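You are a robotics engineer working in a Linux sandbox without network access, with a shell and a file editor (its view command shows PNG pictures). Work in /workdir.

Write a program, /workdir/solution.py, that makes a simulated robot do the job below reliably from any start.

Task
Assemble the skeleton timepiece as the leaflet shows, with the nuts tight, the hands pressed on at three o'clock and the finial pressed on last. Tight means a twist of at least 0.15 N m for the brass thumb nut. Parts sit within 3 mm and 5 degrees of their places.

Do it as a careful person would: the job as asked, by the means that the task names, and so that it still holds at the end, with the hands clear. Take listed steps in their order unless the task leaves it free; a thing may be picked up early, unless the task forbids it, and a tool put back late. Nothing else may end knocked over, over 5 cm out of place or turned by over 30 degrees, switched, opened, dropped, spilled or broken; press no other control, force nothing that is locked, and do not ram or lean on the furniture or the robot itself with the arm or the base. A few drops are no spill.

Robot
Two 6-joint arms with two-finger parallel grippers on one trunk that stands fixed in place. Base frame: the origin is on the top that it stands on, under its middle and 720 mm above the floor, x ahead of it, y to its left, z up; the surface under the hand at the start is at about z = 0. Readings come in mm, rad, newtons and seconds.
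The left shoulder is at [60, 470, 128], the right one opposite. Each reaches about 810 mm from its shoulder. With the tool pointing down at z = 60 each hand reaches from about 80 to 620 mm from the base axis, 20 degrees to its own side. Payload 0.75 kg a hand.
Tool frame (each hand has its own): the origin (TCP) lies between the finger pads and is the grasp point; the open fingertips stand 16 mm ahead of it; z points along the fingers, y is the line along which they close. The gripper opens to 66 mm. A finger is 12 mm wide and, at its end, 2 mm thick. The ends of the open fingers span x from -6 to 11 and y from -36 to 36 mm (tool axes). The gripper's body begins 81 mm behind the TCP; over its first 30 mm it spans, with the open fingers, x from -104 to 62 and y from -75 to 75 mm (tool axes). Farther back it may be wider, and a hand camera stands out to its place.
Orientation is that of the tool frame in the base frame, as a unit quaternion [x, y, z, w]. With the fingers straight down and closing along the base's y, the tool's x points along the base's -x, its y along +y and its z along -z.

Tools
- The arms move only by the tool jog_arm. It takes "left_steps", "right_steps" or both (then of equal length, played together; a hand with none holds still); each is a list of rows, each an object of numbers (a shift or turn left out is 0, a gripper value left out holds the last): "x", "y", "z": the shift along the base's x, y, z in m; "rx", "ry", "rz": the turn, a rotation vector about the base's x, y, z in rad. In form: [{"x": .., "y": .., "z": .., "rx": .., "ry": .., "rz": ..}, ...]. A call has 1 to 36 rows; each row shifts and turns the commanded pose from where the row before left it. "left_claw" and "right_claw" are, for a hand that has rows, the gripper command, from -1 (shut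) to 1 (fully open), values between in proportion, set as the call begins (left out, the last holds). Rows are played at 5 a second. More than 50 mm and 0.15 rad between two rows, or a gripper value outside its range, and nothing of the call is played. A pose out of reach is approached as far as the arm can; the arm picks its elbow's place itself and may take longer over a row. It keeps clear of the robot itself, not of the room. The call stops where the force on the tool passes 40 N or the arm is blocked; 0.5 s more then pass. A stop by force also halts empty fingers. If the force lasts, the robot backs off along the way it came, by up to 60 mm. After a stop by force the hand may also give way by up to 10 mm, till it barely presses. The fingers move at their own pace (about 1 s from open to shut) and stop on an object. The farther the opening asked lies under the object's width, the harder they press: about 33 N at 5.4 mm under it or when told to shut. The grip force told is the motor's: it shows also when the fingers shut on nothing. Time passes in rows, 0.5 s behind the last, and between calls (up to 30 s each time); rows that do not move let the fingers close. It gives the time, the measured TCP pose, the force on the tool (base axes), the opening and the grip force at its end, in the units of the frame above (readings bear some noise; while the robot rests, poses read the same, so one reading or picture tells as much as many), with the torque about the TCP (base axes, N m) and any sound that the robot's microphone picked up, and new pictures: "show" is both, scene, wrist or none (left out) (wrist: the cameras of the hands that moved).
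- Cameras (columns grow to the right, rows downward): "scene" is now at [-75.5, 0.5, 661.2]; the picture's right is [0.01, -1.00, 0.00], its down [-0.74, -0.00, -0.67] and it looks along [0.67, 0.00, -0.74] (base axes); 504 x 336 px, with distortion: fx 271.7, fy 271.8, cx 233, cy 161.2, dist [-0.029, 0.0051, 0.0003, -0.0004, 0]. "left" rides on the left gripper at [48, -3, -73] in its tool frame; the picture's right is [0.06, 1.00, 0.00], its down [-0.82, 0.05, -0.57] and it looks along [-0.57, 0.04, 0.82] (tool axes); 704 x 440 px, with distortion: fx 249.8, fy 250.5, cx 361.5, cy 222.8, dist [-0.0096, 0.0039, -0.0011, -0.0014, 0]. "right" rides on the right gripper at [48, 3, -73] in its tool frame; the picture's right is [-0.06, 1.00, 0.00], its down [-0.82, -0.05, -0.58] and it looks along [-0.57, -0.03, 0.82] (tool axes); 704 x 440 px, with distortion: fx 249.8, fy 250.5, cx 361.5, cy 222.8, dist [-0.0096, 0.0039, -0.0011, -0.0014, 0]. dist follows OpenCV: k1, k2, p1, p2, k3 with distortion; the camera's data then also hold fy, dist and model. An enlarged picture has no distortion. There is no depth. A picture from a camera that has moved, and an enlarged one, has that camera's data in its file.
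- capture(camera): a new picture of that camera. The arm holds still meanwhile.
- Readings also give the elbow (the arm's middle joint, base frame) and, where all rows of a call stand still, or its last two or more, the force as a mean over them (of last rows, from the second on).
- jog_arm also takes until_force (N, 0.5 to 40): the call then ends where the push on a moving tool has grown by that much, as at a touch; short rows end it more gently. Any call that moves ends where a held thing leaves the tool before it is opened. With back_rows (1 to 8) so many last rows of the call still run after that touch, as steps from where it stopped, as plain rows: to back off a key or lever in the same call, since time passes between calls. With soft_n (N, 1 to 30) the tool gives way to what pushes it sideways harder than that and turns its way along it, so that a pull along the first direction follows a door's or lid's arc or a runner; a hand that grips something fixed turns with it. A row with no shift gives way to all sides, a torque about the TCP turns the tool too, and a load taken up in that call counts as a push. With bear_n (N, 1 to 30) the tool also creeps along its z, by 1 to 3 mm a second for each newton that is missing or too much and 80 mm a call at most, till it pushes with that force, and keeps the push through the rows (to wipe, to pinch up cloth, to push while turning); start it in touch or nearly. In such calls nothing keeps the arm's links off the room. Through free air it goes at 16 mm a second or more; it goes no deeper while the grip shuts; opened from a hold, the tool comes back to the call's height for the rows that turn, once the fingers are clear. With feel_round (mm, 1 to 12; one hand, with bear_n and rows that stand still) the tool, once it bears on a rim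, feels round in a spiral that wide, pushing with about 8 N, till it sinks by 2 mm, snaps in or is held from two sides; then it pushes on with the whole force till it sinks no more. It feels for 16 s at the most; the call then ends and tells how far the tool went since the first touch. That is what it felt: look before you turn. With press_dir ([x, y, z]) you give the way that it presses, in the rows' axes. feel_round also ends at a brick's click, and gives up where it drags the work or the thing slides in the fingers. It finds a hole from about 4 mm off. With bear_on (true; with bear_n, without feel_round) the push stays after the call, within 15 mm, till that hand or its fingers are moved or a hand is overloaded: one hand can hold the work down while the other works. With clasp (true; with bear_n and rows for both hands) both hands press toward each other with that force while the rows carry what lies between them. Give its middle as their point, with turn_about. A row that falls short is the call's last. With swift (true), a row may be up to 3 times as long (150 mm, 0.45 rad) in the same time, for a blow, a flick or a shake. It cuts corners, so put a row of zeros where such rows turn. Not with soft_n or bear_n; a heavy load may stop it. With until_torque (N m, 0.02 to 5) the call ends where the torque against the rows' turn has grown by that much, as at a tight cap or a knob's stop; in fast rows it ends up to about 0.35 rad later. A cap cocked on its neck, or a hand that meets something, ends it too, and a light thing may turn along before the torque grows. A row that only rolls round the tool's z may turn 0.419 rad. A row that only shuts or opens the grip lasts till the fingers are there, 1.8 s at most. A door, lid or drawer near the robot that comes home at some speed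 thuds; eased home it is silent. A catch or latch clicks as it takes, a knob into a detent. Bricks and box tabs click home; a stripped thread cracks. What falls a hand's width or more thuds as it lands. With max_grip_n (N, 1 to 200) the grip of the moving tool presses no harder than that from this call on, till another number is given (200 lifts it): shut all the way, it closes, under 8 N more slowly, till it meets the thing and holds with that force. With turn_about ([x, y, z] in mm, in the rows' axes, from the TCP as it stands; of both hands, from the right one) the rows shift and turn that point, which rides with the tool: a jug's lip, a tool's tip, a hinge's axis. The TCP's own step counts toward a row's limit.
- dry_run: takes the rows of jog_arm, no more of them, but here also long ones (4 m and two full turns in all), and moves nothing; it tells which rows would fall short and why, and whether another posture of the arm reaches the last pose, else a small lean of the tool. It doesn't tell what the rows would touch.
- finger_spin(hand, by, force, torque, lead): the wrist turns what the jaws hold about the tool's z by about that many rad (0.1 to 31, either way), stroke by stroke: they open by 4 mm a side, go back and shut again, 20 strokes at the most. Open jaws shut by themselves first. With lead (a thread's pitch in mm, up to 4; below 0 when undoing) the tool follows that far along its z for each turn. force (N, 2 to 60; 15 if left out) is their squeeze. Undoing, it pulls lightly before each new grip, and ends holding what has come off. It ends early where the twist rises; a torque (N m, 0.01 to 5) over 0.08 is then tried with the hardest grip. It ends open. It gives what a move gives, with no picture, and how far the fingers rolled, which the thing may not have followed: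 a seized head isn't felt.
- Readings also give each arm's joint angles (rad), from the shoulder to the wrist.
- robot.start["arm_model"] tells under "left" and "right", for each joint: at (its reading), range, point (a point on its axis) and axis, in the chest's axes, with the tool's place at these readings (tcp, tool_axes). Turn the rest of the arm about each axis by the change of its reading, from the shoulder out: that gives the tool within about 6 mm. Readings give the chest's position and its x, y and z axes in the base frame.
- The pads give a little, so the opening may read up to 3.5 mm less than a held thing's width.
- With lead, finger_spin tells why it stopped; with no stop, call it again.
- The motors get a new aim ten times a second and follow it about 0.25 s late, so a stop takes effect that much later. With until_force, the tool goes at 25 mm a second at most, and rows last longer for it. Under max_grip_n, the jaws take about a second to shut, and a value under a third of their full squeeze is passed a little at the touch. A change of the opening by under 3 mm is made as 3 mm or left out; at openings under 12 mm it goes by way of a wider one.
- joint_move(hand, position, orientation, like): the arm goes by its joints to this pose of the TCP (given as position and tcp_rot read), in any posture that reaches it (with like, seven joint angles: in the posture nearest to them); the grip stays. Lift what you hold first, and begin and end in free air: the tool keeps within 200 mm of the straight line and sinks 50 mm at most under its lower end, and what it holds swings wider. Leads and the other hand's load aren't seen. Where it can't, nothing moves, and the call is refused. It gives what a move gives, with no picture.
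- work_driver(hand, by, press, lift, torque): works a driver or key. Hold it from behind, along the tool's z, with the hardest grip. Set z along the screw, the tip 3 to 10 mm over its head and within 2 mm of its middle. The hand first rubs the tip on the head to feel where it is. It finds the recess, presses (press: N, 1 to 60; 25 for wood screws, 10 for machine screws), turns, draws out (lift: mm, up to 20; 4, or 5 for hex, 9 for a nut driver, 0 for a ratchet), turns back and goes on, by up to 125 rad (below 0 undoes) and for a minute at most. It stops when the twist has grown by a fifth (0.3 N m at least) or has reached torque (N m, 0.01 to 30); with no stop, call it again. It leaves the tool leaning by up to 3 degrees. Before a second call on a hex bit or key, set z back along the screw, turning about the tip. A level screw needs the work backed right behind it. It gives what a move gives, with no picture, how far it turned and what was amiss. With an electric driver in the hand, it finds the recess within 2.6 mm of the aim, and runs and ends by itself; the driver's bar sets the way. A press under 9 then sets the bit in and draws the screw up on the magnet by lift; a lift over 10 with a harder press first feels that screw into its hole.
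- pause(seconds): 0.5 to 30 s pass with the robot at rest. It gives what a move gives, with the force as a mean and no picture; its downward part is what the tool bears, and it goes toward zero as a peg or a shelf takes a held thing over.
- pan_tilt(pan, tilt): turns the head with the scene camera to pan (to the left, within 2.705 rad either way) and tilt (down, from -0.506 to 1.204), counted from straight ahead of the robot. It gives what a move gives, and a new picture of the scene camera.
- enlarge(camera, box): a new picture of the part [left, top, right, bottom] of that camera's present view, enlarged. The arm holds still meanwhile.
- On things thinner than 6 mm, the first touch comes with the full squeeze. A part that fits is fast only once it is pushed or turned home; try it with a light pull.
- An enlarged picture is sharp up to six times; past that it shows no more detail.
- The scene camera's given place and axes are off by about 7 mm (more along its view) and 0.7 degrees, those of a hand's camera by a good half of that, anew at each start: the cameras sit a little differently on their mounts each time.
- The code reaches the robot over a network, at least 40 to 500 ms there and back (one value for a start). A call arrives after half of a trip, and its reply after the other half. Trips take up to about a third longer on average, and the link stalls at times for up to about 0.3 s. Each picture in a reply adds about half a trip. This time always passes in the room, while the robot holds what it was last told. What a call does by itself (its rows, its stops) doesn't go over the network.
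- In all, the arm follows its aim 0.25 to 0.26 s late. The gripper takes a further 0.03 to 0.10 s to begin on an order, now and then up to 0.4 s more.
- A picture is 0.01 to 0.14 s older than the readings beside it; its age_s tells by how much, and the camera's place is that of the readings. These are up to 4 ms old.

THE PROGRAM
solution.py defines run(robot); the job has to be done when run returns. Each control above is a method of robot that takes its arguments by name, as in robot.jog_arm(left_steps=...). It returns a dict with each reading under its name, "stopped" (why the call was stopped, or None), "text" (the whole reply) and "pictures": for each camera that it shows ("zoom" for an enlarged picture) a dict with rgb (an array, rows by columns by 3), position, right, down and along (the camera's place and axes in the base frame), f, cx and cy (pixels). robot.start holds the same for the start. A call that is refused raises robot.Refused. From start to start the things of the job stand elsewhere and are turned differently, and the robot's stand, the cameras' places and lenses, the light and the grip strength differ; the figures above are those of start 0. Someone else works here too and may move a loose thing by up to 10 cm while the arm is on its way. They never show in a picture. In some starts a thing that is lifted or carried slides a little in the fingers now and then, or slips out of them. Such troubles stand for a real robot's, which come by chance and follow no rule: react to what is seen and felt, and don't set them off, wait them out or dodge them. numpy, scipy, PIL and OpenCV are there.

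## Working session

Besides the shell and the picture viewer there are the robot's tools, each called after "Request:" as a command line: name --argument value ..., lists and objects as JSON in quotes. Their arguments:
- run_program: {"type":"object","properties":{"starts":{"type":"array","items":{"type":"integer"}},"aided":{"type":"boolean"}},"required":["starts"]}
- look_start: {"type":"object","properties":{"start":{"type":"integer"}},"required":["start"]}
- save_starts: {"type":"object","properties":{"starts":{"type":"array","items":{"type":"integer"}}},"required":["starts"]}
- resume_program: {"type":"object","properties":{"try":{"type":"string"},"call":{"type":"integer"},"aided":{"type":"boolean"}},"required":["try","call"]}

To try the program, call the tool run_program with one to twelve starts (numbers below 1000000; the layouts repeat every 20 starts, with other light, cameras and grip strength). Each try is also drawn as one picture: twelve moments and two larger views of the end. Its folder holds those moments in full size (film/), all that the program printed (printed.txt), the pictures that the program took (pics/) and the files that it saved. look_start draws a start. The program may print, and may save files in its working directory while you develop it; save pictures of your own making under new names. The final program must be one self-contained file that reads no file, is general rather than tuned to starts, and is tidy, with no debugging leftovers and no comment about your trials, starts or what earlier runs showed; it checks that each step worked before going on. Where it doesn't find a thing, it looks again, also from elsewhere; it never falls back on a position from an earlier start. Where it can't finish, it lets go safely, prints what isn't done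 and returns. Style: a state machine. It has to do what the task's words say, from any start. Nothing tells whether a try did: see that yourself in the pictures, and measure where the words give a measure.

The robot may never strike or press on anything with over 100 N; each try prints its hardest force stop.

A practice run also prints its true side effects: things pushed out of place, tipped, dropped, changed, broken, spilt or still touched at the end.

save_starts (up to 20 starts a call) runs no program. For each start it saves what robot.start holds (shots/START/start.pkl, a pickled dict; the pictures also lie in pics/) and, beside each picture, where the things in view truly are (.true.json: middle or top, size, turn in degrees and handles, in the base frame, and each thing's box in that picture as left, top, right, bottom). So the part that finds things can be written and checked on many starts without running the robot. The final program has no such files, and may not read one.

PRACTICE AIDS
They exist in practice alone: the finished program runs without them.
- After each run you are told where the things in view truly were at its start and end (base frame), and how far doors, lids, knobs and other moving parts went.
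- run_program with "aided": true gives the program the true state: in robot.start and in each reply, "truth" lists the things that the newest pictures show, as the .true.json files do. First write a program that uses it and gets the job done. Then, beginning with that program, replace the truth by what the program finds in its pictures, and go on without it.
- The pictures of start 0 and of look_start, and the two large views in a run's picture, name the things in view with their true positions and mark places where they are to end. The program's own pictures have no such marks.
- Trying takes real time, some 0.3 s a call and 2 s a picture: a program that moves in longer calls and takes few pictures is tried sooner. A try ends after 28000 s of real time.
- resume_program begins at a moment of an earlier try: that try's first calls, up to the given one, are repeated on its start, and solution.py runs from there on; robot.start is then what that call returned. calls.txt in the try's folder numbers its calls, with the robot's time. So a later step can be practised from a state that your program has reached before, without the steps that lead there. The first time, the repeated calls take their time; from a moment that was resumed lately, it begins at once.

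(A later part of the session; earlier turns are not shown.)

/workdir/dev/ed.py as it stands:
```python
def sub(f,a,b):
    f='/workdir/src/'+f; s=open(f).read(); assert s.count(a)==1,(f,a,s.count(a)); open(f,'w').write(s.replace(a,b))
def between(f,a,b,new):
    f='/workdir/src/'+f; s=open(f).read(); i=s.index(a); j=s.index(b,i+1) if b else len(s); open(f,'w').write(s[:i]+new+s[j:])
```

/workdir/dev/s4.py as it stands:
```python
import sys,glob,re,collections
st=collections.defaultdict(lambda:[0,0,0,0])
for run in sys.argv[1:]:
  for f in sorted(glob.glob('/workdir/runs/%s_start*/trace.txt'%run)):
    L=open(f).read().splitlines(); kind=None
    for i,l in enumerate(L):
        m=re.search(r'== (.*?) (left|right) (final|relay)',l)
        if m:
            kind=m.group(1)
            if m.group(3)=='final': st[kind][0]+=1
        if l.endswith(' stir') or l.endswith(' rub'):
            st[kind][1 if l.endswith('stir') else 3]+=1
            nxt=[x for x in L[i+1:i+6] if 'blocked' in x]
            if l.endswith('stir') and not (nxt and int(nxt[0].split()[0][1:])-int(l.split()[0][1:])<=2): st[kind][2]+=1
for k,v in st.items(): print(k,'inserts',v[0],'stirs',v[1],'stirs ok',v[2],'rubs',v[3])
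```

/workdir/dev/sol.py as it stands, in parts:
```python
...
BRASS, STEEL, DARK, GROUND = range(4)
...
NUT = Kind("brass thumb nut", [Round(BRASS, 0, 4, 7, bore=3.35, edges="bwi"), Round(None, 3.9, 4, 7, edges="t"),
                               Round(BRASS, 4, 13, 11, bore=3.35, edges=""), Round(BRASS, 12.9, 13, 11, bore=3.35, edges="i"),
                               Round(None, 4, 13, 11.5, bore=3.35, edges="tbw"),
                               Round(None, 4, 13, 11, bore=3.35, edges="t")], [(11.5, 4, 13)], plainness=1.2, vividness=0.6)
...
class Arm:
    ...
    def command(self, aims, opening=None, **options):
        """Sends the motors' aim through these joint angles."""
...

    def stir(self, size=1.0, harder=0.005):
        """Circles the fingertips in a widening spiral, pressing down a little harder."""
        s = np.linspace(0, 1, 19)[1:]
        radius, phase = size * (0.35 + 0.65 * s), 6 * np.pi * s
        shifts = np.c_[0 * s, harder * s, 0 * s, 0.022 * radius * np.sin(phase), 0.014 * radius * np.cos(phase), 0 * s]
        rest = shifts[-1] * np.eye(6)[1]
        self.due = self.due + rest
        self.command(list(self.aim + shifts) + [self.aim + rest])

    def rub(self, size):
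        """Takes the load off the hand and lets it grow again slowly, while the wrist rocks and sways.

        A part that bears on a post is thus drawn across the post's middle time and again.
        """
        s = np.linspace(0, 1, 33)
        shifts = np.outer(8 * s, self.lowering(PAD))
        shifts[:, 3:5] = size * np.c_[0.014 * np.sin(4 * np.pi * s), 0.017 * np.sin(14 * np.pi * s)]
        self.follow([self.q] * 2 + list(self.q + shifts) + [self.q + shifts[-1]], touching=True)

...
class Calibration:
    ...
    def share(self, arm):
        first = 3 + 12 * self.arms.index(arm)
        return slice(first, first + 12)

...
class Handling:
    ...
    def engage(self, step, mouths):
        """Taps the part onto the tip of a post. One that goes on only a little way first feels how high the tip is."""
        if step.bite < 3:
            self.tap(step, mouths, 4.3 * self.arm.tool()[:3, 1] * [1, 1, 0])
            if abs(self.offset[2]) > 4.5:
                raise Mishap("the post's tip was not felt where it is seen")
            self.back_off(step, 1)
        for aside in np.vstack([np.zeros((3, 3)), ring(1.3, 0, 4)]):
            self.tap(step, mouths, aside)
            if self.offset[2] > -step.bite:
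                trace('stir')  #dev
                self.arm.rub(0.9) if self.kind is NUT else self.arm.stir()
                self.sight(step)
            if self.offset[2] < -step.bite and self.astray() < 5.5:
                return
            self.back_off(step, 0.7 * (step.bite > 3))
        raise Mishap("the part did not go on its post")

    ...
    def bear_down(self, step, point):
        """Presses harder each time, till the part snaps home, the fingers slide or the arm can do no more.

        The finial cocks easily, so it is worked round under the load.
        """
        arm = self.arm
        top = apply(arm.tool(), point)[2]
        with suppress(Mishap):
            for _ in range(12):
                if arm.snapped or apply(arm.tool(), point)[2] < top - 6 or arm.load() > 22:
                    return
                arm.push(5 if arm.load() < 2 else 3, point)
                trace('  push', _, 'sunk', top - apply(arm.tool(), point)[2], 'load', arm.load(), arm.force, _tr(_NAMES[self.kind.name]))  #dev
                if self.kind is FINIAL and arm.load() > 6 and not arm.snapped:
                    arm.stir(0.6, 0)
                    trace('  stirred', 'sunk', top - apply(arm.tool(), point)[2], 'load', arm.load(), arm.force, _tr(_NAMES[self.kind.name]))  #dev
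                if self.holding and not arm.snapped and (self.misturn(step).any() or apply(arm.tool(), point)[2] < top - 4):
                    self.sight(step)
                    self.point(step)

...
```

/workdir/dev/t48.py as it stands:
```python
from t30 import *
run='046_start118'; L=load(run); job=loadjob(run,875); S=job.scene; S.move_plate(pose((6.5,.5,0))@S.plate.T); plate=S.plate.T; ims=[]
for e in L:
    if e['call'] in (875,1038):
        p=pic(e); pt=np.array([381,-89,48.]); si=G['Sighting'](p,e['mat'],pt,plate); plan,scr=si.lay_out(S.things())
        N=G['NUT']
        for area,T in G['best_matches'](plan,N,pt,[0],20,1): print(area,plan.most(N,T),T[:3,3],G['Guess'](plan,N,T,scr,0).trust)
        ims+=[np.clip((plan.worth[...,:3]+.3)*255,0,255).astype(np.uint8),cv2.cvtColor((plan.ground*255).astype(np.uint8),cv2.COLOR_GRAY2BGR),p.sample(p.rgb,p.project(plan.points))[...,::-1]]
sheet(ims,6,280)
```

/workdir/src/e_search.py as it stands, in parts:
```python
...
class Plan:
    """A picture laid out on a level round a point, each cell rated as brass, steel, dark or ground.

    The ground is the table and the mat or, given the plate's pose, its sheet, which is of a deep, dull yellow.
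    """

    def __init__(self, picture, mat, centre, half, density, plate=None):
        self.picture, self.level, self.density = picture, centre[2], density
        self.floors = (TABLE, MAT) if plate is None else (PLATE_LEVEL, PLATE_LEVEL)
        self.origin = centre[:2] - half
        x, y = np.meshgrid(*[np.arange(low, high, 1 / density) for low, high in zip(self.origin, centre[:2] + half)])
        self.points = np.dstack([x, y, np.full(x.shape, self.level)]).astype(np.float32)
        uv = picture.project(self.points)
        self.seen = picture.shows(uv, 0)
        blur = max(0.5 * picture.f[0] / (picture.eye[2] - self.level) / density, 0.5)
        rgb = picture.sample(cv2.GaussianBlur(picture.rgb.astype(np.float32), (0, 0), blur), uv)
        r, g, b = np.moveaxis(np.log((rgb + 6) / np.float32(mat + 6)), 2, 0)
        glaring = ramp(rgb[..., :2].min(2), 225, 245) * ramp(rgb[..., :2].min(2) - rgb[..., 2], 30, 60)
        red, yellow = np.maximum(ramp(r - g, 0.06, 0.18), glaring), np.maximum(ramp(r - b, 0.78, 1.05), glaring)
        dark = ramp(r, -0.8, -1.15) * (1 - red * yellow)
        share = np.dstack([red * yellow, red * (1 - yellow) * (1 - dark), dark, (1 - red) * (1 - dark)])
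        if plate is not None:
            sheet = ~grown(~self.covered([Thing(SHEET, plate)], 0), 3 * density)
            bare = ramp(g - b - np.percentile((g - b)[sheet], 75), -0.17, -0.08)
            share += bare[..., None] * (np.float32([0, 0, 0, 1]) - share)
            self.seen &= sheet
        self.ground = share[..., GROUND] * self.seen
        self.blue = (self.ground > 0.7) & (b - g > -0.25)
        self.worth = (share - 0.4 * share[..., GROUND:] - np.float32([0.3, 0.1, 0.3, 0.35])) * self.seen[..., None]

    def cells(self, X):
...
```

```bash
cd /workdir/dev; cat > /tmp/e5.py <<'EOF'
from ed import *
sub('e_search.py', '''        if plate is not None:
            sheet =''', '''        bare = 0
        if plate is not None:
            sheet =''')
sub('e_search.py', '''        self.worth = (share - 0.4 * share[..., GROUND:] - np.float32([0.3, 0.1, 0.3, 0.35])) * self.seen[..., None]
''', '''        self.worth = share - 0.4 * share[..., GROUND:] - np.float32([0.3, 0.1, 0.3, 0.35])
        self.worth[..., BRASS] += 0.65 * bare
        self.worth *= self.seen[..., None]
''')
sub('e_search.py', "its sheet, which is of a deep, dull yellow.\n", "its sheet. That is of a deep, dull yellow,\n    which brass on it may mirror.\n")
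EOF
PYTHONPATH=.:$PYTHONPATH python /tmp/e5.py; python build.py; python build.py dev; python t48.py; python t44.py | grep -v view
```

```text
212.55955078125 441.6000001068116 [382.2 -89.2  36. ] 0.6931817528625962
198.18236328125 470.4512001037598 [381.34 -89.22  36.  ] 0.8762474293643238
875 [([395.0, -93.0], 0.76), ([412.0, 53.0], 0.67), ([412.0, 26.0], 0.64), ([412.0, 98.0], 0.62)]
     brass thumb nut 0.67 [381. -89.  36.] 0
     brass thumb nut 0.77 [372. -86.  50.] 105
     finial 0.27 [408.  54.  36.] 0
     brass thumb nut 0.51 [396.  46.  44.] 59
877 [([389.0, -94.0], 0.78), ([411.0, 51.0], 0.65), ([411.0, 24.0], 0.63), ([411.0, 100.0], 0.61)]
     brass thumb nut 0.92 [381. -90.  36.] 0
     brass thumb nut 0.92 [381. -90.  36.] 0
     finial 0.31 [405.  55.  36.] 0
     brass thumb nut 0.57 [416.  47.  51.] 111
1038 [([391.0, -100.0], 0.8), ([412.0, 56.0], 0.62), ([412.0, 26.0], 0.59), ([411.0, 98.0], 0.57)]
     brass thumb nut 0.85 [381. -89.  36.] 0
     brass thumb nut 0.85 [381. -89.  36.] 0
     finial 0.28 [409.  57.  36.] 0
     brass thumb nut 0.45 [416.  51.  52.] 114
1270 [([391.0, -100.0], 0.8), ([412.0, 53.0], 0.62), ([412.0, 24.0], 0.56), ([412.0, 97.0], 0.53)]
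     brass thumb nut 0.4 [384. -94.  36.] 0
     brass thumb nut 0.71 [381. -89.  36.] 1
     finial 0.24 [409.  57.  36.] 0
     brass thumb nut 0.21 [409.  52.  38.] 13
264 [([449.0, -44.0], 0.93), ([469.0, -70.0], 0.84), ([459.0, 47.0], 0.64), ([459.0, 23.0], 0.57)]
     finial 0.35 [436. -58.  36.] 0
     fourth wheel 0.69 [445. -72.  70.] 128
     finial 0.36 [440. -60.  36.] 0
     fourth wheel 0.69 [445. -72.  70.] 128
268 [([448.0, -46.0], 0.95), ([469.0, -71.0], 0.78), ([471.0, -48.0], 0.65), ([432.0, -63.0], 0.32)]
     finial 0.57 [464. -45.  36.] 0
     fourth wheel 0.8 [446. -72.  68.] 127
     finial 0.3 [468. -49.  36.] 0
     fourth wheel 0.8 [446. -72.  68.] 127
```

```bash
cd /workdir; python dev/s4.py 043 044 045 046; grep -n "== clock face" -A75 runs/046_start108/trace.txt | cut -c1-130 | head -110
```

```text
mainspring barrel inserts 35 stirs 3 stirs ok 1 rubs 0
center wheel inserts 33 stirs 14 stirs ok 6 rubs 0
third wheel inserts 35 stirs 2 stirs ok 0 rubs 0
fourth wheel inserts 32 stirs 8 stirs ok 6 rubs 0
escape wheel inserts 32 stirs 4 stirs ok 3 rubs 3
pallet anchor inserts 30 stirs 3 stirs ok 2 rubs 0
bell stem inserts 34 stirs 2 stirs ok 2 rubs 3
brass pillar inserts 60 stirs 3 stirs ok 0 rubs 6
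steel bell inserts 30 stirs 1 stirs ok 1 rubs 0
bridge bar inserts 32 stirs 18 stirs ok 11 rubs 4
brass thumb nut inserts 80 stirs 50 stirs ok 31 rubs 0
clock face inserts 23 stirs 12 stirs ok 3 rubs 0
hour hand inserts 22 stirs 4 stirs ok 3 rubs 0
minute hand inserts 19 stirs 2 stirs ok 0 rubs 0
finial inserts 19 stirs 3 stirs ok 2 rubs 2
553:#1098 == clock face right relay cost 1.84 pitch 0 h 7.33 from [421.1 -247.6 18.4] 7 to [280. 0. 10.] 0
554-#1101 find 0.91 [419.5 -248.1 10.3] [-0.8 -0.5 -1.4] 7.11
555-#1103 find 0.91 [419.6 -247.8 10.2] [0.1 0.3 -0.1] 7.15
556-#1106 reach 0 0.60 [-0.3 -0.3 -0.8] -0.07
557-#1107 shut 50.80 56 [0.3 -1.6 0.9] [4. 2.5 0.7]
558-#1109 held 0.91 pad [0.6 0.1 -0.1] turn [0. 0.2 0. ] opening 50.80
559:#1118 == clock face left final cost 2.06 pitch 10 h 7.33 from [280. 0. 16.7] 0 to [398.8 39.6 85. ] 0
560-#1122 find 0.94 [281.9 -1.5 10. ] [1.9 -1.5 -0. ] 0.10
561-#1124 find 0.91 [282. -1.6 10.1] [0.1 -0.1 0.1] 0.08
562-#1126 reach 15.02 0.60 [0.8 1.3 2.3] 0.75
563-#1127 reach 15.02 0.60 [0.2 1.6 -1.6] 3.91
564-#1128 reach 15.02 0 [0.2 -0. -1.1] -1.65
565-#1130 reach 2 0.60 [-0.6 0.8 -3.4] 3.80
566-#1131 reach 2 0.60 [0.5 -1.7 1.8] -5.63
567-#1132 reach 2 0 [0.1 -0.3 1.8] -1.26
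568-#1134 reach 0 0.60 [0.3 0.3 -1.6] -4.96
569-#1135 reach 0 0.60 [-0.1 -0.3 -1. ] -4.84
570-#1136 shut 50.80 56 [-0.8 -0.9 -0.1] [2.8 -5.8 -0.3]
571-#1138 held 0.90 pad [1.4 0.2 0.2] turn [-0.3 -0.2 0. ] opening 50.80
572-#1141 plate 0.96 184 [-0.8 -0.7 -0.7] [-0.2 0.5 -0.9]
573-#1141 offset [-2.9 -6.2 24.8] tilt [-0. -0.7 -0.2] [12.8 -13.6 3.8]
574-#1143 offset [1.8 2. 6.7] tilt [-0.4 -0.1 0.1] [11.5 -13. 2.5]
575-#1145 offset [-0.5 0.9 2.3] tilt [-0.5 0.8 -0.5] [-9.3 10. -3.2]
576-#1147 offset [0.2 0.7 3.1] tilt [-0.9 0.7 -0.5] [0.5 0.6 -2.6]
577-#1149 offset [0.7 0.4 5.7] tilt [-0.5 0.2 0.1] [-6.9 9.4 -4.6]
578-#1151 offset [1.6 -0.1 0.1] tilt [-0.2 0.4 0.1] [-2.9 3.6 7.4]
579-#1151 stir
580-#1153 offset [2.5 -1.5 0.1] tilt [-0. 0.4 -0. ] [1.9 -1.9 11.3]
581-#1153 blocked; bias [-0. 0.1 0.1]
582-#1155 offset [2.2 -0.9 6. ] tilt [-0.5 0.1 0. ] [8.4 -10.1 0.1]
583-#1157 offset [-1.3 1.7 2.9] tilt [0.1 1. -0.2] [3.1 -2.3 -1.5]
584-#1159 offset [-0. 0.1 3.4] tilt [-0.3 0.5 -0.4] [-2.4 1.7 -2.9]
585-#1161 offset [0.4 -0.5 -0.1] tilt [-0.1 0.8 -0.5] [-7.3 8.5 3.3]
586-#1161 stir
587-#1163 offset [0.5 -1.3 -0.1] tilt [0.1 0.7 -0.6] [-2.9 2.4 7.8]
588-#1163 blocked; bias [-0. 0. 0.]
589-#1165 offset [-0.3 0. 7.2] tilt [-0.3 0.4 -0.6] [6.9 -7.6 -0.8]
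590-#1167 offset [0.6 -1.5 -0.1] tilt [-0.2 0.8 -0.6] [1.9 -1. 9.6]
591-#1167 stir
592-#1169 offset [1.6 -2.6 0.1] tilt [-0.2 0.5 -0.6] [-5. 5.5 5.2]
593-#1169 blocked; bias [-0. 0. 0.1]
594-#1171 offset [0.1 -1.2 5.4] tilt [-0.4 0.5 -0.6] [9.4 -9.4 -1.2]
595-#1173 offset [0.2 0. 5. ] tilt [-0.2 0.4 -0.5] [0.1 0. -1.2]
596-#1175 offset [1.7 0.2 5.1] tilt [-0.2 0.1 0. ] [2.4 -2.4 0.2]
597-#1177 offset [2.1 0.3 -0. ] tilt [0.2 0.4 0.1] [-2. 3.7 8.3]
598-#1177 stir
599-#1179 offset [2.9 -0.8 -0.2] tilt [0.3 0.7 0.1] [-3. 4.5 6.8]
600-#1179 blocked; bias [0. -0. -0.]
601-#1181 offset [2. 0.4 6.4] tilt [-0.2 0.4 0.1] [8.9 -9.4 -0.1]
602-#1183 offset [0.9 1.9 9.7] tilt [-0.2 0.4 -0. ] [9.1 -11.2 0.5]
603-#1185 offset [-0.3 1.4 9.8] tilt [-0.3 0.6 -0.7] [4. -4.6 1. ]
604-#1187 offset [0.2 0.4 0. ] tilt [0.4 1.3 -0.7] [-5.9 7.3 6. ]
605-#1187 stir
606-#1189 offset [1.1 -0.4 0.1] tilt [0.7 1.1 -0.8] [-6.6 6.5 6.8]
607-#1189 blocked; bias [0. -0. -0.]
608-#1191 offset [-0.6 1.1 3.9] tilt [0.4 1. -0.8] [5. -5.2 -1.9]
609-#1193 offset [-1.3 -0.9 8.9] tilt [-0.4 0.9 -0.8] [9.3 -12. 2.5]
610-#1195 offset [-1. -0. 8.4] tilt [-0.1 0.9 -0.7] [7.8 -9.5 1.3]
611-#1197 offset [-1.4 0.2 0. ] tilt [0.7 1.6 -0.7] [-1.8 3.3 8.2]
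612-#1197 stir
613-#1199 offset [0.9 -2. -0.1] tilt [0.5 1.2 -0.7] [0.1 0.4 9.9]
614-#1199 blocked; bias [0. -0.1 -0.1]
615-#1201 offset [-1.4 0.2 7.2] tilt [0.4 1.2 -0.7] [12.2 -13.7 2.4]
616-#1203 offset [0.3 -1.9 8.9] tilt [-0.4 0.6 -0.7] [10.1 -11.3 1. ]
617-#1205 offset [0. -0.2 6.2] tilt [0.1 0.6 -0.5] [9.5 -9.3 1.5]
618-#1207 offset [-1.1 -1.2 6.4] tilt [-0.2 1. -0.5] [0.7 -1.5 -0.3]
619-#1209 offset [0.8 0.2 8.8] tilt [0. 0.4 -0.5] [-8.1 10. -4.7]
620-#1211 offset [1.4 -2.2 8.8] tilt [-0.5 0.3 -0.5] [7. -8.6 3.7]
621-#1213 offset [-0.4 -1.2 7. ] tilt [-0.3 0.8 -0.5] [7.2 -7.7 2.4]
622-#1215 offset [-0.2 -1.9 0.1] tilt [0.3 1.3 -0.5] [-1.1 2.3 7.7]
623-#1215 stir
624-#1217 offset [1.1 -3.8 0.1] tilt [0.1 1. -0.6] [-3. 3.1 7. ]
625-#1217 blocked; bias [0. -0. -0.]
626-#1219 offset [-0. -2. 6.3] tilt [-0.1 1. -0.5] [10.6 -11.8 0.9]
627-#1219 !! step 15, insert: the part did not go on its post
628:#1237 == clock face right final cost 3.94 pitch 20 h 7.33 from [282. -1.6 16.8] 0 to [393.3 36. 85. ] 0
629-#1240 find 0.93 [283. -1.2 9.7] [1. 0.4 -0.4] 0.08
630-#1242 find 0.91 [282.5 -1.4 9.6] [-0.5 -0.2 -0.1] 0.05
631-#1245 shut 50.80 56 [0.9 -1.2 1.4] [-0.7 -3.7 1.2]
632-#1247 held 0.89 pad [-1.5 0.1 -0.8] turn [-0.2 -0.6 0.1] opening 50.80
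633-#1250 plate 0.93 158 [3.8 2.6 -1.1] [-0.2 0.3 -0.8]
634-#1250 offset [-6.7 0.1 21.7] tilt [-0.2 -0.4 0.3] [10.9 16.6 3.2]
635-#1252 offset [0.7 -0.1 8.3] tilt [0. -0.1 0.3] [-4. -4.6 -0.6]
636-#1254 offset [0.1 -0.5 14.5] tilt [0. -0.1 0.4] [-8.6 -13.9 -4.5]
637-#1256 offset [0.6 0.7 2.4] tilt [-0.4 0.4 0.3] [-3.5 -4.3 -0.2]
638-#1258 offset [-0.6 -0.4 3.6] tilt [-0.7 0.7 0.4] [6.7 11.1 0.3]
639-#1260 offset [-0.4 -0.9 -10. ] tilt [-1.9 1.3 0.4] [-10. -14.4 -4.7]
640-#1262 plate 0.82 123 [-0.3 0.8 0.1] [-0. 0.2 -0.7]
641-#1262 offset [0.3 -1.1 -31.1] tilt [0.2 -0.2 -0.2] [8.7 13.7 0.5]
642-#1264 offset [0.5 -0.9 -36.7] tilt [0.1 -0.4 -0.2] [5.9 7.7 5.9]
643-#1268 check 0.87 [0.3 -1.6 -0.2] [-0.2 -0.4 0. ] []
644-#1269 == hour hand right relay cost 4.69 pitch 0 h 9.00 from [338.6 -193.9 15. ] 0 to [290. -10. 10.] 0
645-#1272 find 0.89 [337.6 -194.5 10.2] [-1. -0.5 0.2] 0.22
646-#1274 find 0.84 [337.8 -193.8 9.8] [0.2 0.7 -0.4] 0.20
647-#1277 shut 10.60 12.40 [-0. -1.1 0.5] [-2.5 -2.2 2.4]
648-#1282 held 0.81 pad [0.1 -0. 0.5] turn [0.3 -0. 0. ] opening 10.60
649-#1288 == hour hand left final cost 8.21 pitch 0 h 9.00 from [290. -10. 15.] 0 to [393.3 36. 99. ] 0
650-#1292 find 0.85 [290.6 -13.8 10. ] [0.6 -3.8 -0. ] 0.17
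651-#1294 find 0.73 [290.3 -13.7 10. ] [-0.3 0.1 0. ] 0.18
652-#1296 reach 10.00 0.60 [0.6 2.1 0.1] -4.48
653-#1297 reach 10.00 0.60 [0.5 0.2 0.2] 1.06
654-#1300 reach 0 0.60 [-0.2 0.8 1.7] -0.92
655-#1301 reach 0 0.60 [0.3 -0.4 1.6] -1.51
656-#1302 reach 0 0 [0.4 -0.5 1.7] -4.81
657-#1303 shut 10.40 12.40 [0.9 1.2 -2.1] [-2.7 4. -0.6]
658-#1305 held 0.76 pad [-0.9 0.2 -0.1] turn [0.2 -0.4 0.2] opening 10.40
659-#1308 plate 1.01 181 [3.2 2.6 -0.9] [0.2 0.4 -0.9]
660-#1308 offset [-3.2 -3.1 27.3] tilt [1.1 -0.9 -0.2] [12.7 -14.7 4.9]
661-#1310 offset [0.1 -1.8 6.6] tilt [-0.1 -0. 0.4] [1. -1.7 3.8]
662-#1312 offset [-0.1 1.9 6.2] tilt [-0. 0.8 0.2] [-0.9 -0.3 -3.9]
```

```bash
cd /workdir/dev; cat > /tmp/e6.py <<'EOF'
from ed import *
sub('k_handle.py', "self.arm.rub(0.9) if self.kind is NUT else self.arm.stir()", "self.arm.rub(0.9)")
between('f_arm.py', "    def stir(self", "    def rub(self", '''    def stir(self):
        """Circles the fingertips in a small, widening spiral."""
        s = np.linspace(0, 1, 19)[1:]
        shifts = np.zeros((len(s), 6))
        shifts[:, 3:5] = (0.35 + 0.65 * s)[:, None] * np.c_[0.013 * np.sin(6 * np.pi * s), 0.0085 * np.cos(6 * np.pi * s)]
        self.command(list(self.aim + shifts) + [self.aim])

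''')
sub('k_handle.py', "arm.stir(0.6, 0)", "arm.stir()")
EOF
PYTHONPATH=.:$PYTHONPATH python /tmp/e6.py; grep -n "stir(\|forget_plate" ../src/*; python build.py; python lint.py sol.py; python build.py dev; cat stop.txt; cat resume.txt 2>/dev/null; cp -r ../src /tmp/src_047
```

```text
../src/f_arm.py:252:    def stir(self):
../src/k_handle.py:335:                    arm.stir()
unused local eye in edges
unused local X in edges
unused local eye in edges
unused local eye in hides
unused local margin in hides
unused local eye in edges
unused local solids in fit_edges
unused local screens in fit_edges
unused local reaches in seek_edges
unused local X in distance
unused local depth in refine
unused local away in refine
unused local screens in identify
unused local side in finger_section
unused local inner in finger_section
unused local outer in finger_section
unused local across in reachable
undefined trace in travel
unused local radius in wiggle
unused local sway in wiggle
unused local T in wiggle
unused local point in push
undefined trace in gauge_friction
unused local prior in find_mount
unused local toward in find_mount
unused local guesses in find_mount
unused local away in update
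undefined trace in update
undefined mark in update
unused local without in things
unused local point in screens
unused local reach in screens
unused local merit in free_places
undefined trace in sight_plate
unused local known in missing
undefined trace in resolve
undefined _tr in resolve
undefined _NAMES in resolve
unused local only_new in sweep
undefined trace in find_part
undefined mark in find_part
undefined trace in home_in
undefined trace in shut
unused local away in see_held
undefined trace in see_held
undefined mark in see_held
undefined trace in check_grip
undefined trace in sight
undefined trace in back_off
undefined trace in engage
undefined trace in work_down
undefined trace in bear_down
undefined _tr in bear_down
undefined _NAMES in bear_down
undefined trace in tamp
undefined _tr in tamp
undefined _NAMES in tamp
unused local post in see_seated
undefined trace in see_seated
undefined _tr in see_seated
undefined _NAMES in see_seated
undefined mark in see_seated
undefined trace in plan_strokes
undefined trace in run_down
undefined _tr in run_down
undefined trace in wring
undefined _tr in wring
undefined trace in run
undefined _tb in run
undefined FRAGILE in run
undefined trace in survey
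undefined STOP in choose
undefined trace in choose
unused globals ['Hole', 'run', 'stud']
read, never set ['Refused', 'as_matrix', 'as_quat', 'as_rotvec', 'format_exc', 'from_euler', 'from_matrix', 'from_quat', 'start']
set, never read ['check', 'choose', 'finish', 'leave', 'locate', 'pick', 'recover', 'regrip', 'relay', 'screw']
99 99 150
024_start3 123
```

Request:
run_program --starts '[121,124,130,132,133,135,136,138]'

```text
start 121: the program ran to its end; ended at 1506 s after 1193 calls; force stops 0; side effects: none; picture: runs/047_start121/film.png
truly, at the start (base frame, mm): mainspring barrel middle [540.0, 387.0, 30.0], turned 137.0 degrees; center wheel middle [380.0, 398.0, 22.0], turned 32.0 degrees; third wheel middle [410.0, 284.0, 32.0], turned -179.0 degrees; fourth wheel middle [479.0, 180.0, 32.0], turned -100.0 degrees; escape wheel middle [346.0, 265.0, 32.0], turned 38.0 degrees; pallet anchor middle [331.0, 197.0, 32.0], turned -90.0 degrees; brass pillar middle [306.0, 335.0, 33.0], turned -90.0 degrees; brass pillar middle [252.0, 167.0, 33.0], turned 29.0 degrees; bridge bar middle [281.0, 0.0, 24.0], turned -90.0 degrees; clock face middle [422.0, -353.0, 19.0], turned -101.0 degrees; bell stem middle [514.0, -77.0, 35.0], turned 4.0 degrees; steel bell middle [481.0, -270.0, 20.0], turned -90.0 degrees; brass thumb nut middle [271.0, -180.0, 17.0], turned 70.0 degrees; brass thumb nut middle [331.0, -242.0, 17.0], turned 33.0 degrees; brass thumb nut middle [316.0, -330.0, 17.0], turned -90.0 degrees; short hour pointer middle [406.0, -195.0, 15.0], turned -90.0 degrees
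truly, at the end (base frame, mm): mainspring barrel middle [396.0, 75.0, 58.0], turned 83.0 degrees; center wheel middle [396.0, 38.0, 58.0], turned -13.0 degrees; third wheel middle [397.0, 4.0, 58.0], turned 117.0 degrees; fourth wheel middle [396.0, -25.0, 58.0], turned -145.0 degrees; escape wheel middle [397.0, -53.0, 58.0], turned 11.0 degrees; brass pillar middle [397.0, -105.0, 58.0], turned 165.0 degrees; brass pillar middle [396.0, 119.0, 58.0], turned 162.0 degrees; bridge bar middle [396.0, 6.0, 85.0], turned -90.0 degrees; clock face middle [396.0, 39.0, 91.0], turned -89.0 degrees; bell stem middle [456.0, -50.0, 61.0], turned 51.0 degrees; steel bell middle [456.0, -49.0, 78.0], turned -82.0 degrees; brass thumb nut middle [456.0, -49.0, 94.0], turned 37.0 degrees; short hour pointer middle [396.0, 33.0, 104.0], turned -90.0 degrees; long minute pointer middle [406.0, 38.0, 114.0], turned -91.0 degrees; brass finial middle [396.0, 38.0, 126.0], turned -33.0 degrees; timepiece leaflet middle [640.0, -285.0, 133.0], turned -90.0 degrees
#1193 calls 1193 robot time 1505.9 wall 5958 cpu 175

start 124: the program ran to its end; ended at 1858 s after 1248 calls; force stops 0; side effects: none; picture: runs/047_start124/film.png
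truly, at the start (base frame, mm): mainspring barrel middle [540.0, 312.0, 30.0], turned -147.0 degrees; center wheel middle [386.0, 285.0, 32.0], turned -90.0 degrees; third wheel middle [476.0, 200.0, 32.0], turned -90.0 degrees; fourth wheel middle [430.0, 121.0, 32.0], turned 92.0 degrees; escape wheel middle [223.0, 48.0, 32.0], turned 79.0 degrees; pallet anchor middle [331.0, 147.0, 32.0], turned -90.0 degrees; brass pillar middle [254.0, 373.0, 8.0], turned 1.0 degrees; brass pillar middle [261.0, 114.0, 33.0], turned -135.0 degrees; bridge bar middle [281.0, -50.0, 24.0], turned -90.0 degrees; clock face middle [372.0, -453.0, 12.0], turned 161.0 degrees; bell stem middle [511.0, -222.0, 35.0], turned -58.0 degrees; steel bell middle [487.0, -352.0, 20.0], turned 45.0 degrees; brass thumb nut middle [307.0, -217.0, 17.0], turned 57.0 degrees; brass thumb nut middle [334.0, -340.0, 17.0], turned 130.0 degrees; brass thumb nut middle [316.0, -380.0, 17.0], turned -90.0 degrees; short hour pointer middle [419.0, -212.0, 15.0], turned -134.0 degrees
truly, at the end (base frame, mm): mainspring barrel middle [396.0, 24.0, 58.0], turned 147.0 degrees; center wheel middle [396.0, -13.0, 58.0], turned -116.0 degrees; third wheel middle [396.0, -47.0, 58.0], turned 114.0 degrees; fourth wheel middle [396.0, -76.0, 58.0], turned 124.0 degrees; escape wheel middle [395.0, -103.0, 58.0], turned 73.0 degrees; pallet anchor middle [396.0, -124.0, 58.0], turned -90.0 degrees; brass pillar middle [396.0, -156.0, 58.0], turned 147.0 degrees; brass pillar middle [395.0, 68.0, 58.0], turned 12.0 degrees; bridge bar middle [396.0, -44.0, 85.0], turned -90.0 degrees; clock face middle [396.0, -13.0, 91.0], turned -94.0 degrees; steel bell middle [456.0, -101.0, 78.0], turned 89.0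 degrees; brass thumb nut middle [456.0, -101.0, 94.0], turned 30.0 degrees; brass thumb nut middle [396.0, 67.0, 95.0], turned -25.0 degrees; brass thumb nut middle [396.0, -157.0, 95.0], turned -52.0 degrees; short hour pointer middle [396.0, -18.0, 104.0], turned -89.0 degrees; long minute pointer middle [405.0, -13.0, 114.0], turned -90.0 degrees
#818 step 14, pick: it is not where it was
#1108 step 17, pick: the fingers were stopped on their way down
#1121 step 17, pick: the fingers were stopped on their way down
#1248 calls 1248 robot time 1857.8 wall 6792 cpu 314

start 130: the program ran to its end; ended at 2274 s after 1558 calls; force stops 0; side effects: none; picture: runs/047_start130/film.png
truly, at the start (base frame, mm): mainspring barrel middle [476.0, 335.0, 32.0], turned -90.0 degrees; center wheel middle [387.0, 374.0, 32.0], turned 152.0 degrees; third wheel middle [476.0, 250.0, 32.0], turned -90.0 degrees; fourth wheel middle [411.0, 190.0, 32.0], turned -90.0 degrees; escape wheel middle [261.0, 161.0, 32.0], turned -134.0 degrees; pallet anchor middle [358.0, 196.0, 32.0], turned 101.0 degrees; brass pillar middle [255.0, 381.0, 33.0], turned 57.0 degrees; bridge bar middle [281.0, 0.0, 24.0], turned -90.0 degrees; clock face middle [389.0, -251.0, 18.0], turned -36.0 degrees; bell stem middle [501.0, -214.0, 35.0], turned 59.0 degrees; steel bell middle [393.0, -386.0, 20.0], turned -82.0 degrees; brass thumb nut middle [241.0, -157.0, 17.0], turned 127.0 degrees; brass thumb nut middle [326.0, -260.0, 17.0], turned -90.0 degrees; brass thumb nut middle [334.0, -418.0, 7.0], turned -111.0 degrees; short hour pointer middle [416.0, -179.0, 15.0], turned 160.0 degrees; timepiece back plate middle [418.0, 0.0, 68.0], turned -90.0 degrees
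truly, at the end (base frame, mm): mainspring barrel middle [396.0, 75.0, 58.0], turned -148.0 degrees; center wheel middle [395.0, 39.0, 58.0], turned 112.0 degrees; third wheel middle [396.0, 4.0, 58.0], turned -157.0 degrees; fourth wheel middle [396.0, -26.0, 58.0], turned 134.0 degrees; escape wheel middle [396.0, -53.0, 58.0], turned -128.0 degrees; pallet anchor middle [395.0, -74.0, 58.0], turned -90.0 degrees; brass pillar middle [396.0, 118.0, 58.0], turned 157.0 degrees; brass pillar middle [395.0, -107.0, 58.0], turned -157.0 degrees; bridge bar middle [395.0, 7.0, 85.0], turned -90.0 degrees; clock face middle [395.0, 38.0, 91.0], turned -90.0 degrees; steel bell middle [456.0, -50.0, 78.0], turned -84.0 degrees; brass thumb nut middle [396.0, 118.0, 95.0], turned 102.0 degrees; brass thumb nut middle [395.0, -106.0, 95.0], turned -38.0 degrees; brass thumb nut middle [455.0, -50.0, 94.0], turned -145.0 degrees; short hour pointer middle [395.0, 33.0, 104.0], turned -90.0 degrees; long minute pointer middle [294.0, -2.0, 15.0], turned 8.0 degrees
#1558 not done: minute hand, finial
#1558 calls 1558 robot time 2273.5 wall 7366 cpu 597

start 132: the program ran to its end; ended at 2180 s after 1415 calls; force stops 0; side effects: none; picture: runs/047_start132/film.png
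truly, at the start (base frame, mm): mainspring barrel middle [514.0, 438.0, 32.0], turned -146.0 degrees; center wheel middle [386.0, 385.0, 32.0], turned -90.0 degrees; third wheel middle [437.0, 293.0, 32.0], turned 126.0 degrees; fourth wheel middle [419.0, 230.0, 32.0], turned 1.0 degrees; pallet anchor middle [354.0, 246.0, 32.0], turned -118.0 degrees; brass pillar middle [293.0, 466.0, 8.0], turned 1.0 degrees; bridge bar middle [281.0, 50.0, 24.0], turned -90.0 degrees; clock face middle [388.0, -226.0, 18.0], turned -119.0 degrees; bell stem middle [403.0, -164.0, 35.0], turned 83.0 degrees; steel bell middle [481.0, -220.0, 20.0], turned -90.0 degrees; brass thumb nut middle [326.0, -140.0, 17.0], turned -90.0 degrees; brass thumb nut middle [326.0, -210.0, 17.0], turned -90.0 degrees; brass thumb nut middle [314.0, -353.0, 11.0], turned -4.0 degrees; short hour pointer middle [494.0, -105.0, 15.0], turned 172.0 degrees; long minute pointer middle [416.0, -200.0, 15.0], turned -90.0 degrees; brass finial middle [488.0, -280.0, 17.0], turned 108.0 degrees
truly, at the end (base frame, mm): mainspring barrel middle [397.0, 125.0, 58.0], turned 132.0 degrees; center wheel middle [396.0, 88.0, 58.0], turned -111.0 degrees; third wheel middle [397.0, 54.0, 58.0], turned 75.0 degrees; fourth wheel middle [396.0, 24.0, 58.0], turned -31.0 degrees; escape wheel middle [397.0, -3.0, 58.0], turned -176.0 degrees; pallet anchor middle [397.0, -23.0, 58.0], turned -90.0 degrees; brass pillar middle [397.0, -56.0, 58.0], turned 98.0 degrees; brass pillar middle [397.0, 167.0, 58.0], turned -14.0 degrees; bridge bar middle [398.0, 56.0, 85.0], turned -90.0 degrees; clock face middle [397.0, 87.0, 91.0], turned -90.0 degrees; bell stem middle [456.0, 0.0, 61.0], turned 70.0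 degrees; steel bell middle [457.0, -1.0, 78.0], turned -37.0 degrees; brass thumb nut middle [397.0, -56.0, 95.0], turned -130.0 degrees; brass thumb nut middle [397.0, 168.0, 95.0], turned -114.0 degrees; brass thumb nut middle [457.0, 0.0, 94.0], turned 136.0 degrees; short hour pointer middle [397.0, 83.0, 104.0], turned -90.0 degrees
#933 step 14, insert: the part did not go on its post
#1136 step 15, pick: the fingers were stopped on their way down
#1415 calls 1415 robot time 2179.9 wall 7870 cpu 328

start 133: the program ran to its end; ended at 1922 s after 1303 calls; force stops 0; side effects: none; picture: runs/047_start133/film.png
truly, at the start (base frame, mm): mainspring barrel middle [543.0, 368.0, 29.0], turned 54.0 degrees; center wheel middle [377.0, 408.0, 20.0], turned 168.0 degrees; third wheel middle [492.0, 266.0, 32.0], turned -67.0 degrees; fourth wheel middle [411.0, 190.0, 32.0], turned -90.0 degrees; escape wheel middle [366.0, 255.0, 32.0], turned -90.0 degrees; pallet anchor middle [340.0, 202.0, 32.0], turned 54.0 degrees; brass pillar middle [330.0, 318.0, 33.0], turned 133.0 degrees; brass pillar middle [204.0, 281.0, 33.0], turned -94.0 degrees; bridge bar middle [281.0, 0.0, 24.0], turned -90.0 degrees; clock face middle [418.0, -400.0, 12.0], turned 128.0 degrees; bell stem middle [373.0, -187.0, 35.0], turned -152.0 degrees; steel bell middle [501.0, -389.0, 20.0], turned -1.0 degrees; brass thumb nut middle [241.0, -175.0, 17.0], turned -134.0 degrees; brass thumb nut middle [326.0, -260.0, 17.0], turned -90.0 degrees; brass thumb nut middle [316.0, -330.0, 17.0], turned -90.0 degrees; short hour pointer middle [416.0, -175.0, 15.0], turned -152.0 degrees
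truly, at the end (base frame, mm): mainspring barrel middle [395.0, 75.0, 58.0], turned -34.0 degrees; bridge bar middle [396.0, 5.0, 85.0], turned -90.0 degrees; clock face middle [396.0, 37.0, 91.0], turned -86.0 degrees; bell stem middle [456.0, -50.0, 61.0], turned -157.0 degrees; steel bell middle [456.0, -50.0, 78.0], turned 66.0 degrees; brass thumb nut middle [456.0, -50.0, 94.0], turned 131.0 degrees; short hour pointer middle [396.0, 32.0, 104.0], turned -89.0 degrees; long minute pointer middle [405.0, 38.0, 114.0], turned -89.0 degrees; brass finial middle [395.0, 38.0, 126.0], turned 36.0 degrees; timepiece leaflet middle [643.0, -276.0, 133.0], turned -90.0 degrees
#357 step 6, pick: stopped in row 6 (left hand): the held thing left the tool; the commanded pose is now the measured one
#585 step 10, pick: stopped in row 5 (right hand): the held thing left the tool; the commanded pose is now the measured one
#1303 calls 1303 robot time 1922.1 wall 7498 cpu 263

start 135: the program ran to its end; ended at 1624 s after 1252 calls; force stops 0; side effects: none; picture: runs/047_start135/film.png
truly, at the start (base frame, mm): mainspring barrel middle [472.0, 426.0, 32.0], turned -34.0 degrees; center wheel middle [414.0, 274.0, 32.0], turned 1.0 degrees; third wheel middle [540.0, 342.0, 22.0], turned 113.0 degrees; fourth wheel middle [496.0, 233.0, 32.0], turned 55.0 degrees; pallet anchor middle [333.0, 225.0, 32.0], turned -159.0 degrees; brass pillar middle [322.0, 384.0, 33.0], turned -95.0 degrees; bridge bar middle [281.0, 50.0, 24.0], turned -90.0 degrees; clock face middle [421.0, -341.0, 13.0], turned 173.0 degrees; bell stem middle [330.0, -146.0, 35.0], turned 137.0 degrees; steel bell middle [481.0, -220.0, 20.0], turned -90.0 degrees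; brass thumb nut middle [289.0, -136.0, 17.0], turned -7.0 degrees; brass thumb nut middle [326.0, -210.0, 17.0], turned -90.0 degrees; brass thumb nut middle [313.0, -348.0, 10.0], turned 44.0 degrees; short hour pointer middle [397.0, -114.0, 15.0], turned -176.0 degrees; long minute pointer middle [366.0, -175.0, 15.0], turned -2.0 degrees; timepiece back plate middle [418.0, 50.0, 68.0], turned -90.0 degrees
truly, at the end (base frame, mm): mainspring barrel middle [396.0, 124.0, 58.0], turned -101.0 degrees; center wheel middle [396.0, 86.0, 58.0], turned -178.0 degrees; third wheel middle [396.0, 53.0, 58.0], turned 121.0 degrees; fourth wheel middle [396.0, 23.0, 58.0], turned 61.0 degrees; escape wheel middle [396.0, -4.0, 58.0], turned 10.0 degrees; pallet anchor middle [396.0, -24.0, 58.0], turned -89.0 degrees; brass pillar middle [397.0, 168.0, 58.0], turned 9.0 degrees; brass pillar middle [396.0, -57.0, 58.0], turned 169.0 degrees; bridge bar middle [395.0, 54.0, 85.0], turned -90.0 degrees; clock face middle [396.0, 87.0, 91.0], turned -90.0 degrees; steel bell middle [456.0, 0.0, 78.0], turned -100.0 degrees; brass thumb nut middle [396.0, -57.0, 95.0], turned 9.0 degrees; brass thumb nut middle [396.0, 167.0, 95.0], turned -117.0 degrees; brass thumb nut middle [456.0, -1.0, 94.0], turned -149.0 degrees; short hour pointer middle [396.0, 82.0, 104.0], turned -90.0 degrees; long minute pointer middle [406.0, 87.0, 114.0], turned -90.0 degrees
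#167 step 2, pick: it is not where it was
#247 step 4, pick: stopped in row 6 (left hand): the held thing left the tool; the commanded pose is now the measured one
#302 step 5, pick: stopped in row 6 (left hand): the held thing left the tool; the commanded pose is now the measured one
#1252 calls 1252 robot time 1624.5 wall 6037 cpu 249

start 136: the program ran to its end; ended at 2024 s after 1230 calls; force stops 0; side effects: none; picture: runs/047_start136/film.png
truly, at the start (base frame, mm): mainspring barrel middle [505.0, 405.0, 28.0], turned -63.0 degrees; center wheel middle [424.0, 402.0, 22.0], turned 0.0 degrees; third wheel middle [460.0, 321.0, 32.0], turned -93.0 degrees; fourth wheel middle [493.0, 175.0, 32.0], turned -165.0 degrees; pallet anchor middle [331.0, 197.0, 32.0], turned -90.0 degrees; brass pillar middle [331.0, 343.0, 33.0], turned 5.0 degrees; brass pillar middle [221.0, 118.0, 33.0], turned 56.0 degrees; bridge bar middle [281.0, 0.0, 24.0], turned -90.0 degrees; clock face middle [423.0, -382.0, 17.0], turned 98.0 degrees; bell stem middle [517.0, -170.0, 35.0], turned 79.0 degrees; steel bell middle [486.0, -295.0, 20.0], turned 62.0 degrees; brass thumb nut middle [253.0, -171.0, 17.0], turned 114.0 degrees; brass thumb nut middle [327.0, -204.0, 17.0], turned -18.0 degrees; brass thumb nut middle [316.0, -330.0, 17.0], turned -90.0 degrees; short hour pointer middle [457.0, -200.0, 15.0], turned -7.0 degrees; long minute pointer middle [426.0, -272.0, 15.0], turned 163.0 degrees
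truly, at the end (base frame, mm): mainspring barrel middle [397.0, 74.0, 58.0], turned -149.0 degrees; center wheel middle [397.0, 37.0, 58.0], turned -35.0 degrees; third wheel middle [396.0, 3.0, 58.0], turned -157.0 degrees; escape wheel middle [395.0, -53.0, 58.0], turned 20.0 degrees; pallet anchor middle [396.0, -73.0, 58.0], turned -90.0 degrees; brass pillar middle [395.0, -107.0, 58.0], turned 22.0 degrees; brass pillar middle [397.0, 117.0, 58.0], turned -172.0 degrees; bridge bar middle [396.0, 6.0, 85.0], turned -90.0 degrees; clock face middle [397.0, 38.0, 91.0], turned -90.0 degrees; bell stem middle [456.0, -51.0, 61.0], turned 109.0 degrees; brass thumb nut middle [397.0, 117.0, 95.0], turned 99.0 degrees; brass thumb nut middle [396.0, -107.0, 95.0], turned 9.0 degrees; brass thumb nut middle [456.0, -51.0, 94.0], turned -78.0 degrees; short hour pointer middle [396.0, 32.0, 104.0], turned -90.0 degrees; long minute pointer middle [406.0, 37.0, 114.0], turned -91.0 degrees; brass finial middle [396.0, 37.0, 126.0], turned -49.0 degrees
#312 step 5, seat: the part has gone down beside its post
#1230 calls 1230 robot time 2023.9 wall 7572 cpu 221

start 138: the program ran to its end; ended at 1447 s after 1097 calls; force stops 0; side effects: none; picture: runs/047_start138/film.png
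truly, at the start (base frame, mm): mainspring barrel middle [471.0, 382.0, 32.0], turned 7.0 degrees; center wheel middle [318.0, 366.0, 32.0], turned -29.0 degrees; third wheel middle [426.0, 250.0, 32.0], turned -90.0 degrees; fourth wheel middle [393.0, 177.0, 32.0], turned 170.0 degrees; escape wheel middle [296.0, 293.0, 32.0], turned -86.0 degrees; pallet anchor middle [281.0, 197.0, 32.0], turned -90.0 degrees; brass pillar middle [174.0, 380.0, 33.0], turned -87.0 degrees; brass pillar middle [153.0, 126.0, 33.0], turned -160.0 degrees; bridge bar middle [231.0, 0.0, 24.0], turned -90.0 degrees; clock face middle [424.0, -234.0, 17.0], turned 150.0 degrees; bell stem middle [335.0, -217.0, 35.0], turned 88.0 degrees; steel bell middle [305.0, -403.0, 17.0], turned 82.0 degrees; brass thumb nut middle [172.0, -185.0, 17.0], turned -64.0 degrees; brass thumb nut middle [276.0, -260.0, 17.0], turned -90.0 degrees; brass thumb nut middle [278.0, -302.0, 17.0], turned 100.0 degrees; short hour pointer middle [372.0, -197.0, 15.0], turned -60.0 degrees
truly, at the end (base frame, mm): mainspring barrel middle [346.0, 74.0, 58.0], turned -57.0 degrees; center wheel middle [346.0, 37.0, 58.0], turned -64.0 degrees; third wheel middle [345.0, 3.0, 58.0], turned -147.0 degrees; fourth wheel middle [346.0, -28.0, 58.0], turned 156.0 degrees; escape wheel middle [346.0, -54.0, 58.0], turned -120.0 degrees; pallet anchor middle [346.0, -75.0, 58.0], turned -90.0 degrees; brass pillar middle [346.0, -106.0, 58.0], turned 112.0 degrees; brass pillar middle [346.0, 117.0, 58.0], turned -14.0 degrees; bridge bar middle [345.0, 4.0, 85.0], turned -90.0 degrees; clock face middle [345.0, 37.0, 91.0], turned -90.0 degrees; steel bell middle [406.0, -50.0, 78.0], turned -143.0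 degrees; brass thumb nut middle [346.0, 117.0, 95.0], turned -86.0 degrees; brass thumb nut middle [346.0, -107.0, 95.0], turned -68.0 degrees; brass thumb nut middle [406.0, -51.0, 94.0], turned -170.0 degrees; short hour pointer middle [346.0, 32.0, 104.0], turned -90.0 degrees; long minute pointer middle [356.0, 37.0, 114.0], turned -91.0 degrees
#1097 calls 1097 robot time 1446.7 wall 6177 cpu 164
```

```bash
cd /workdir
grep -n "== minute" -A400 runs/047_start130/trace.txt | grep -v "reach" | cut -c1-150 | head -90; python dev/s4.py 047
```

```text
mainspring barrel inserts 8 stirs 1 stirs ok 1 rubs 1
center wheel inserts 9 stirs 1 stirs ok 1 rubs 0
third wheel inserts 8 stirs 1 stirs ok 0 rubs 0
fourth wheel inserts 9 stirs 1 stirs ok 1 rubs 0
escape wheel inserts 10 stirs 2 stirs ok 0 rubs 0
pallet anchor inserts 9 stirs 2 stirs ok 1 rubs 0
bell stem inserts 8 stirs 1 stirs ok 1 rubs 3
brass pillar inserts 16 stirs 0 stirs ok 0 rubs 3
steel bell inserts 9 stirs 0 stirs ok 0 rubs 0
bridge bar inserts 8 stirs 4 stirs ok 3 rubs 5
brass thumb nut inserts 26 stirs 17 stirs ok 8 rubs 0
clock face inserts 8 stirs 4 stirs ok 3 rubs 1
hour hand inserts 9 stirs 2 stirs ok 1 rubs 4
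minute hand inserts 7 stirs 1 stirs ok 1 rubs 1
finial inserts 7 stirs 1 stirs ok 1 rubs 1
```

```bash
cd /workdir; for s in 124 133; do echo == $s; awk '/== clock face.*final/{f=1} /== hour/{f=0} f' runs/047_start$s/trace.txt | grep -v "reach" | cut -c1-150 | tail -22; done
```

```text
== 124
#980 == clock face right final cost 3.22 pitch 10 h 9.67 from [370.1 -454.5 12.4] 21 to [393.1 -12.2 85. ] 0
#983 find 0.94 [369.5 -455.7 4.4] [-0.4 -3.6 -1.7] 19.02
#985 find 0.93 [369.4 -455.6 4.5] [-0.1 0.1 0.1] 19.04
#988 shut 50.90 56 [-0.9 -0.2 -0.6] [-2.3 2. 1.9]
#993 plate 0.97 153 [0.5 0.5 -0.9] [0.1 0.1 0.3]
#993 offset [5.1 -3.1 18.8] tilt [-0.5 -0.2 -0.1] [13.5 17.1 3.7]
#995 offset [-3.4 3.6 8. ] tilt [-0.1 -0.1 0. ] [12.4 16.5 3.2]
#997 offset [3.3 -1.4 7.1] tilt [0.1 0. -0.1] [2.6 4.5 -1.2]
#999 offset [2. -0.5 7. ] tilt [0.1 0.1 0.3] [7.7 8.6 1.4]
#1001 offset [-0.4 0. 7. ] tilt [0.3 0.7 0.5] [6.5 8.1 1.4]
#1003 offset [-0.9 -0.4 -7.7] tilt [-1. 1.6 0.5] [-10.9 -14.9 -5. ]
#1005 offset [-1.1 -0.2 -28.8] tilt [-0.2 0. -0. ] [11.6 13.4 0. ]
#1007 offset [-0.9 -0.1 -35.5] tilt [0.1 -0.3 -0. ] [10.5 14.8 0.5]
#1011 check 0.86 [-0.9 -0.2 0. ] [-0.1 -0.4 -0. ] []
== 133
#1079 == clock face right final cost 3.87 pitch 20 h 7.33 from [420.4 -399. 12.9] 21 to [397.1 40. 85. ] 0
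#1082 find 0.89 [419.9 -399. 6. ] [-1.3 -2.4 -0.7] 19.70
#1084 find 0.89 [419.7 -398.8 5.6] [-0.2 0.2 -0.4] 19.68
#1090 shut 51.00 56 [0.8 1.4 0.1] [0.7 -1.1 -0.5]
#1095 held 0.87 pad [0.4 -0.2 3.2] turn [1.1 3.9 -0.6] opening 50.80
#1095 offset [2.4 -0.2 18.7] tilt [-4.3 -0.1 -1.8] [11. 15.6 3.6]
#1097 offset [0.4 -0.6 7.3] tilt [-0. 0.2 -0.2] [9.6 15.5 2.4]
#1099 offset [1.4 0.5 6.8] tilt [0.3 -0.1 -0.1] [8.1 11.6 2.2]
#1101 offset [-0.3 -0.7 4.6] tilt [-0.1 0.1 0.6] [5.4 7.4 -0.2]
#1103 offset [-0.6 -0.6 4.8] tilt [-0.1 0.2 0.2] [-0.8 -3.1 -3.6]
#1105 offset [-0.1 0.2 5.7] tilt [0.2 -0. 0.5] [2. 3.1 -0.8]
#1107 offset [-0.4 -0.3 -6.4] tilt [-1. 0.7 0.6] [-4.3 -8.9 -2.8]
#1109 plate 0.83 138 [-0.3 1.2 0.2] [-0. 0.1 0.6]
#1109 offset [-0.2 -0.1 -28.1] tilt [0.3 0.3 0.1] [10.2 14.6 0.6]
#1111 offset [-0.2 -0.5 -35.3] tilt [-0. -0. -0.1] [0.7 -1.4 2.1]
#1115 check 0.83 [-0.3 -1.5 0.2] [-0.1 -0.4 -0. ] []
```

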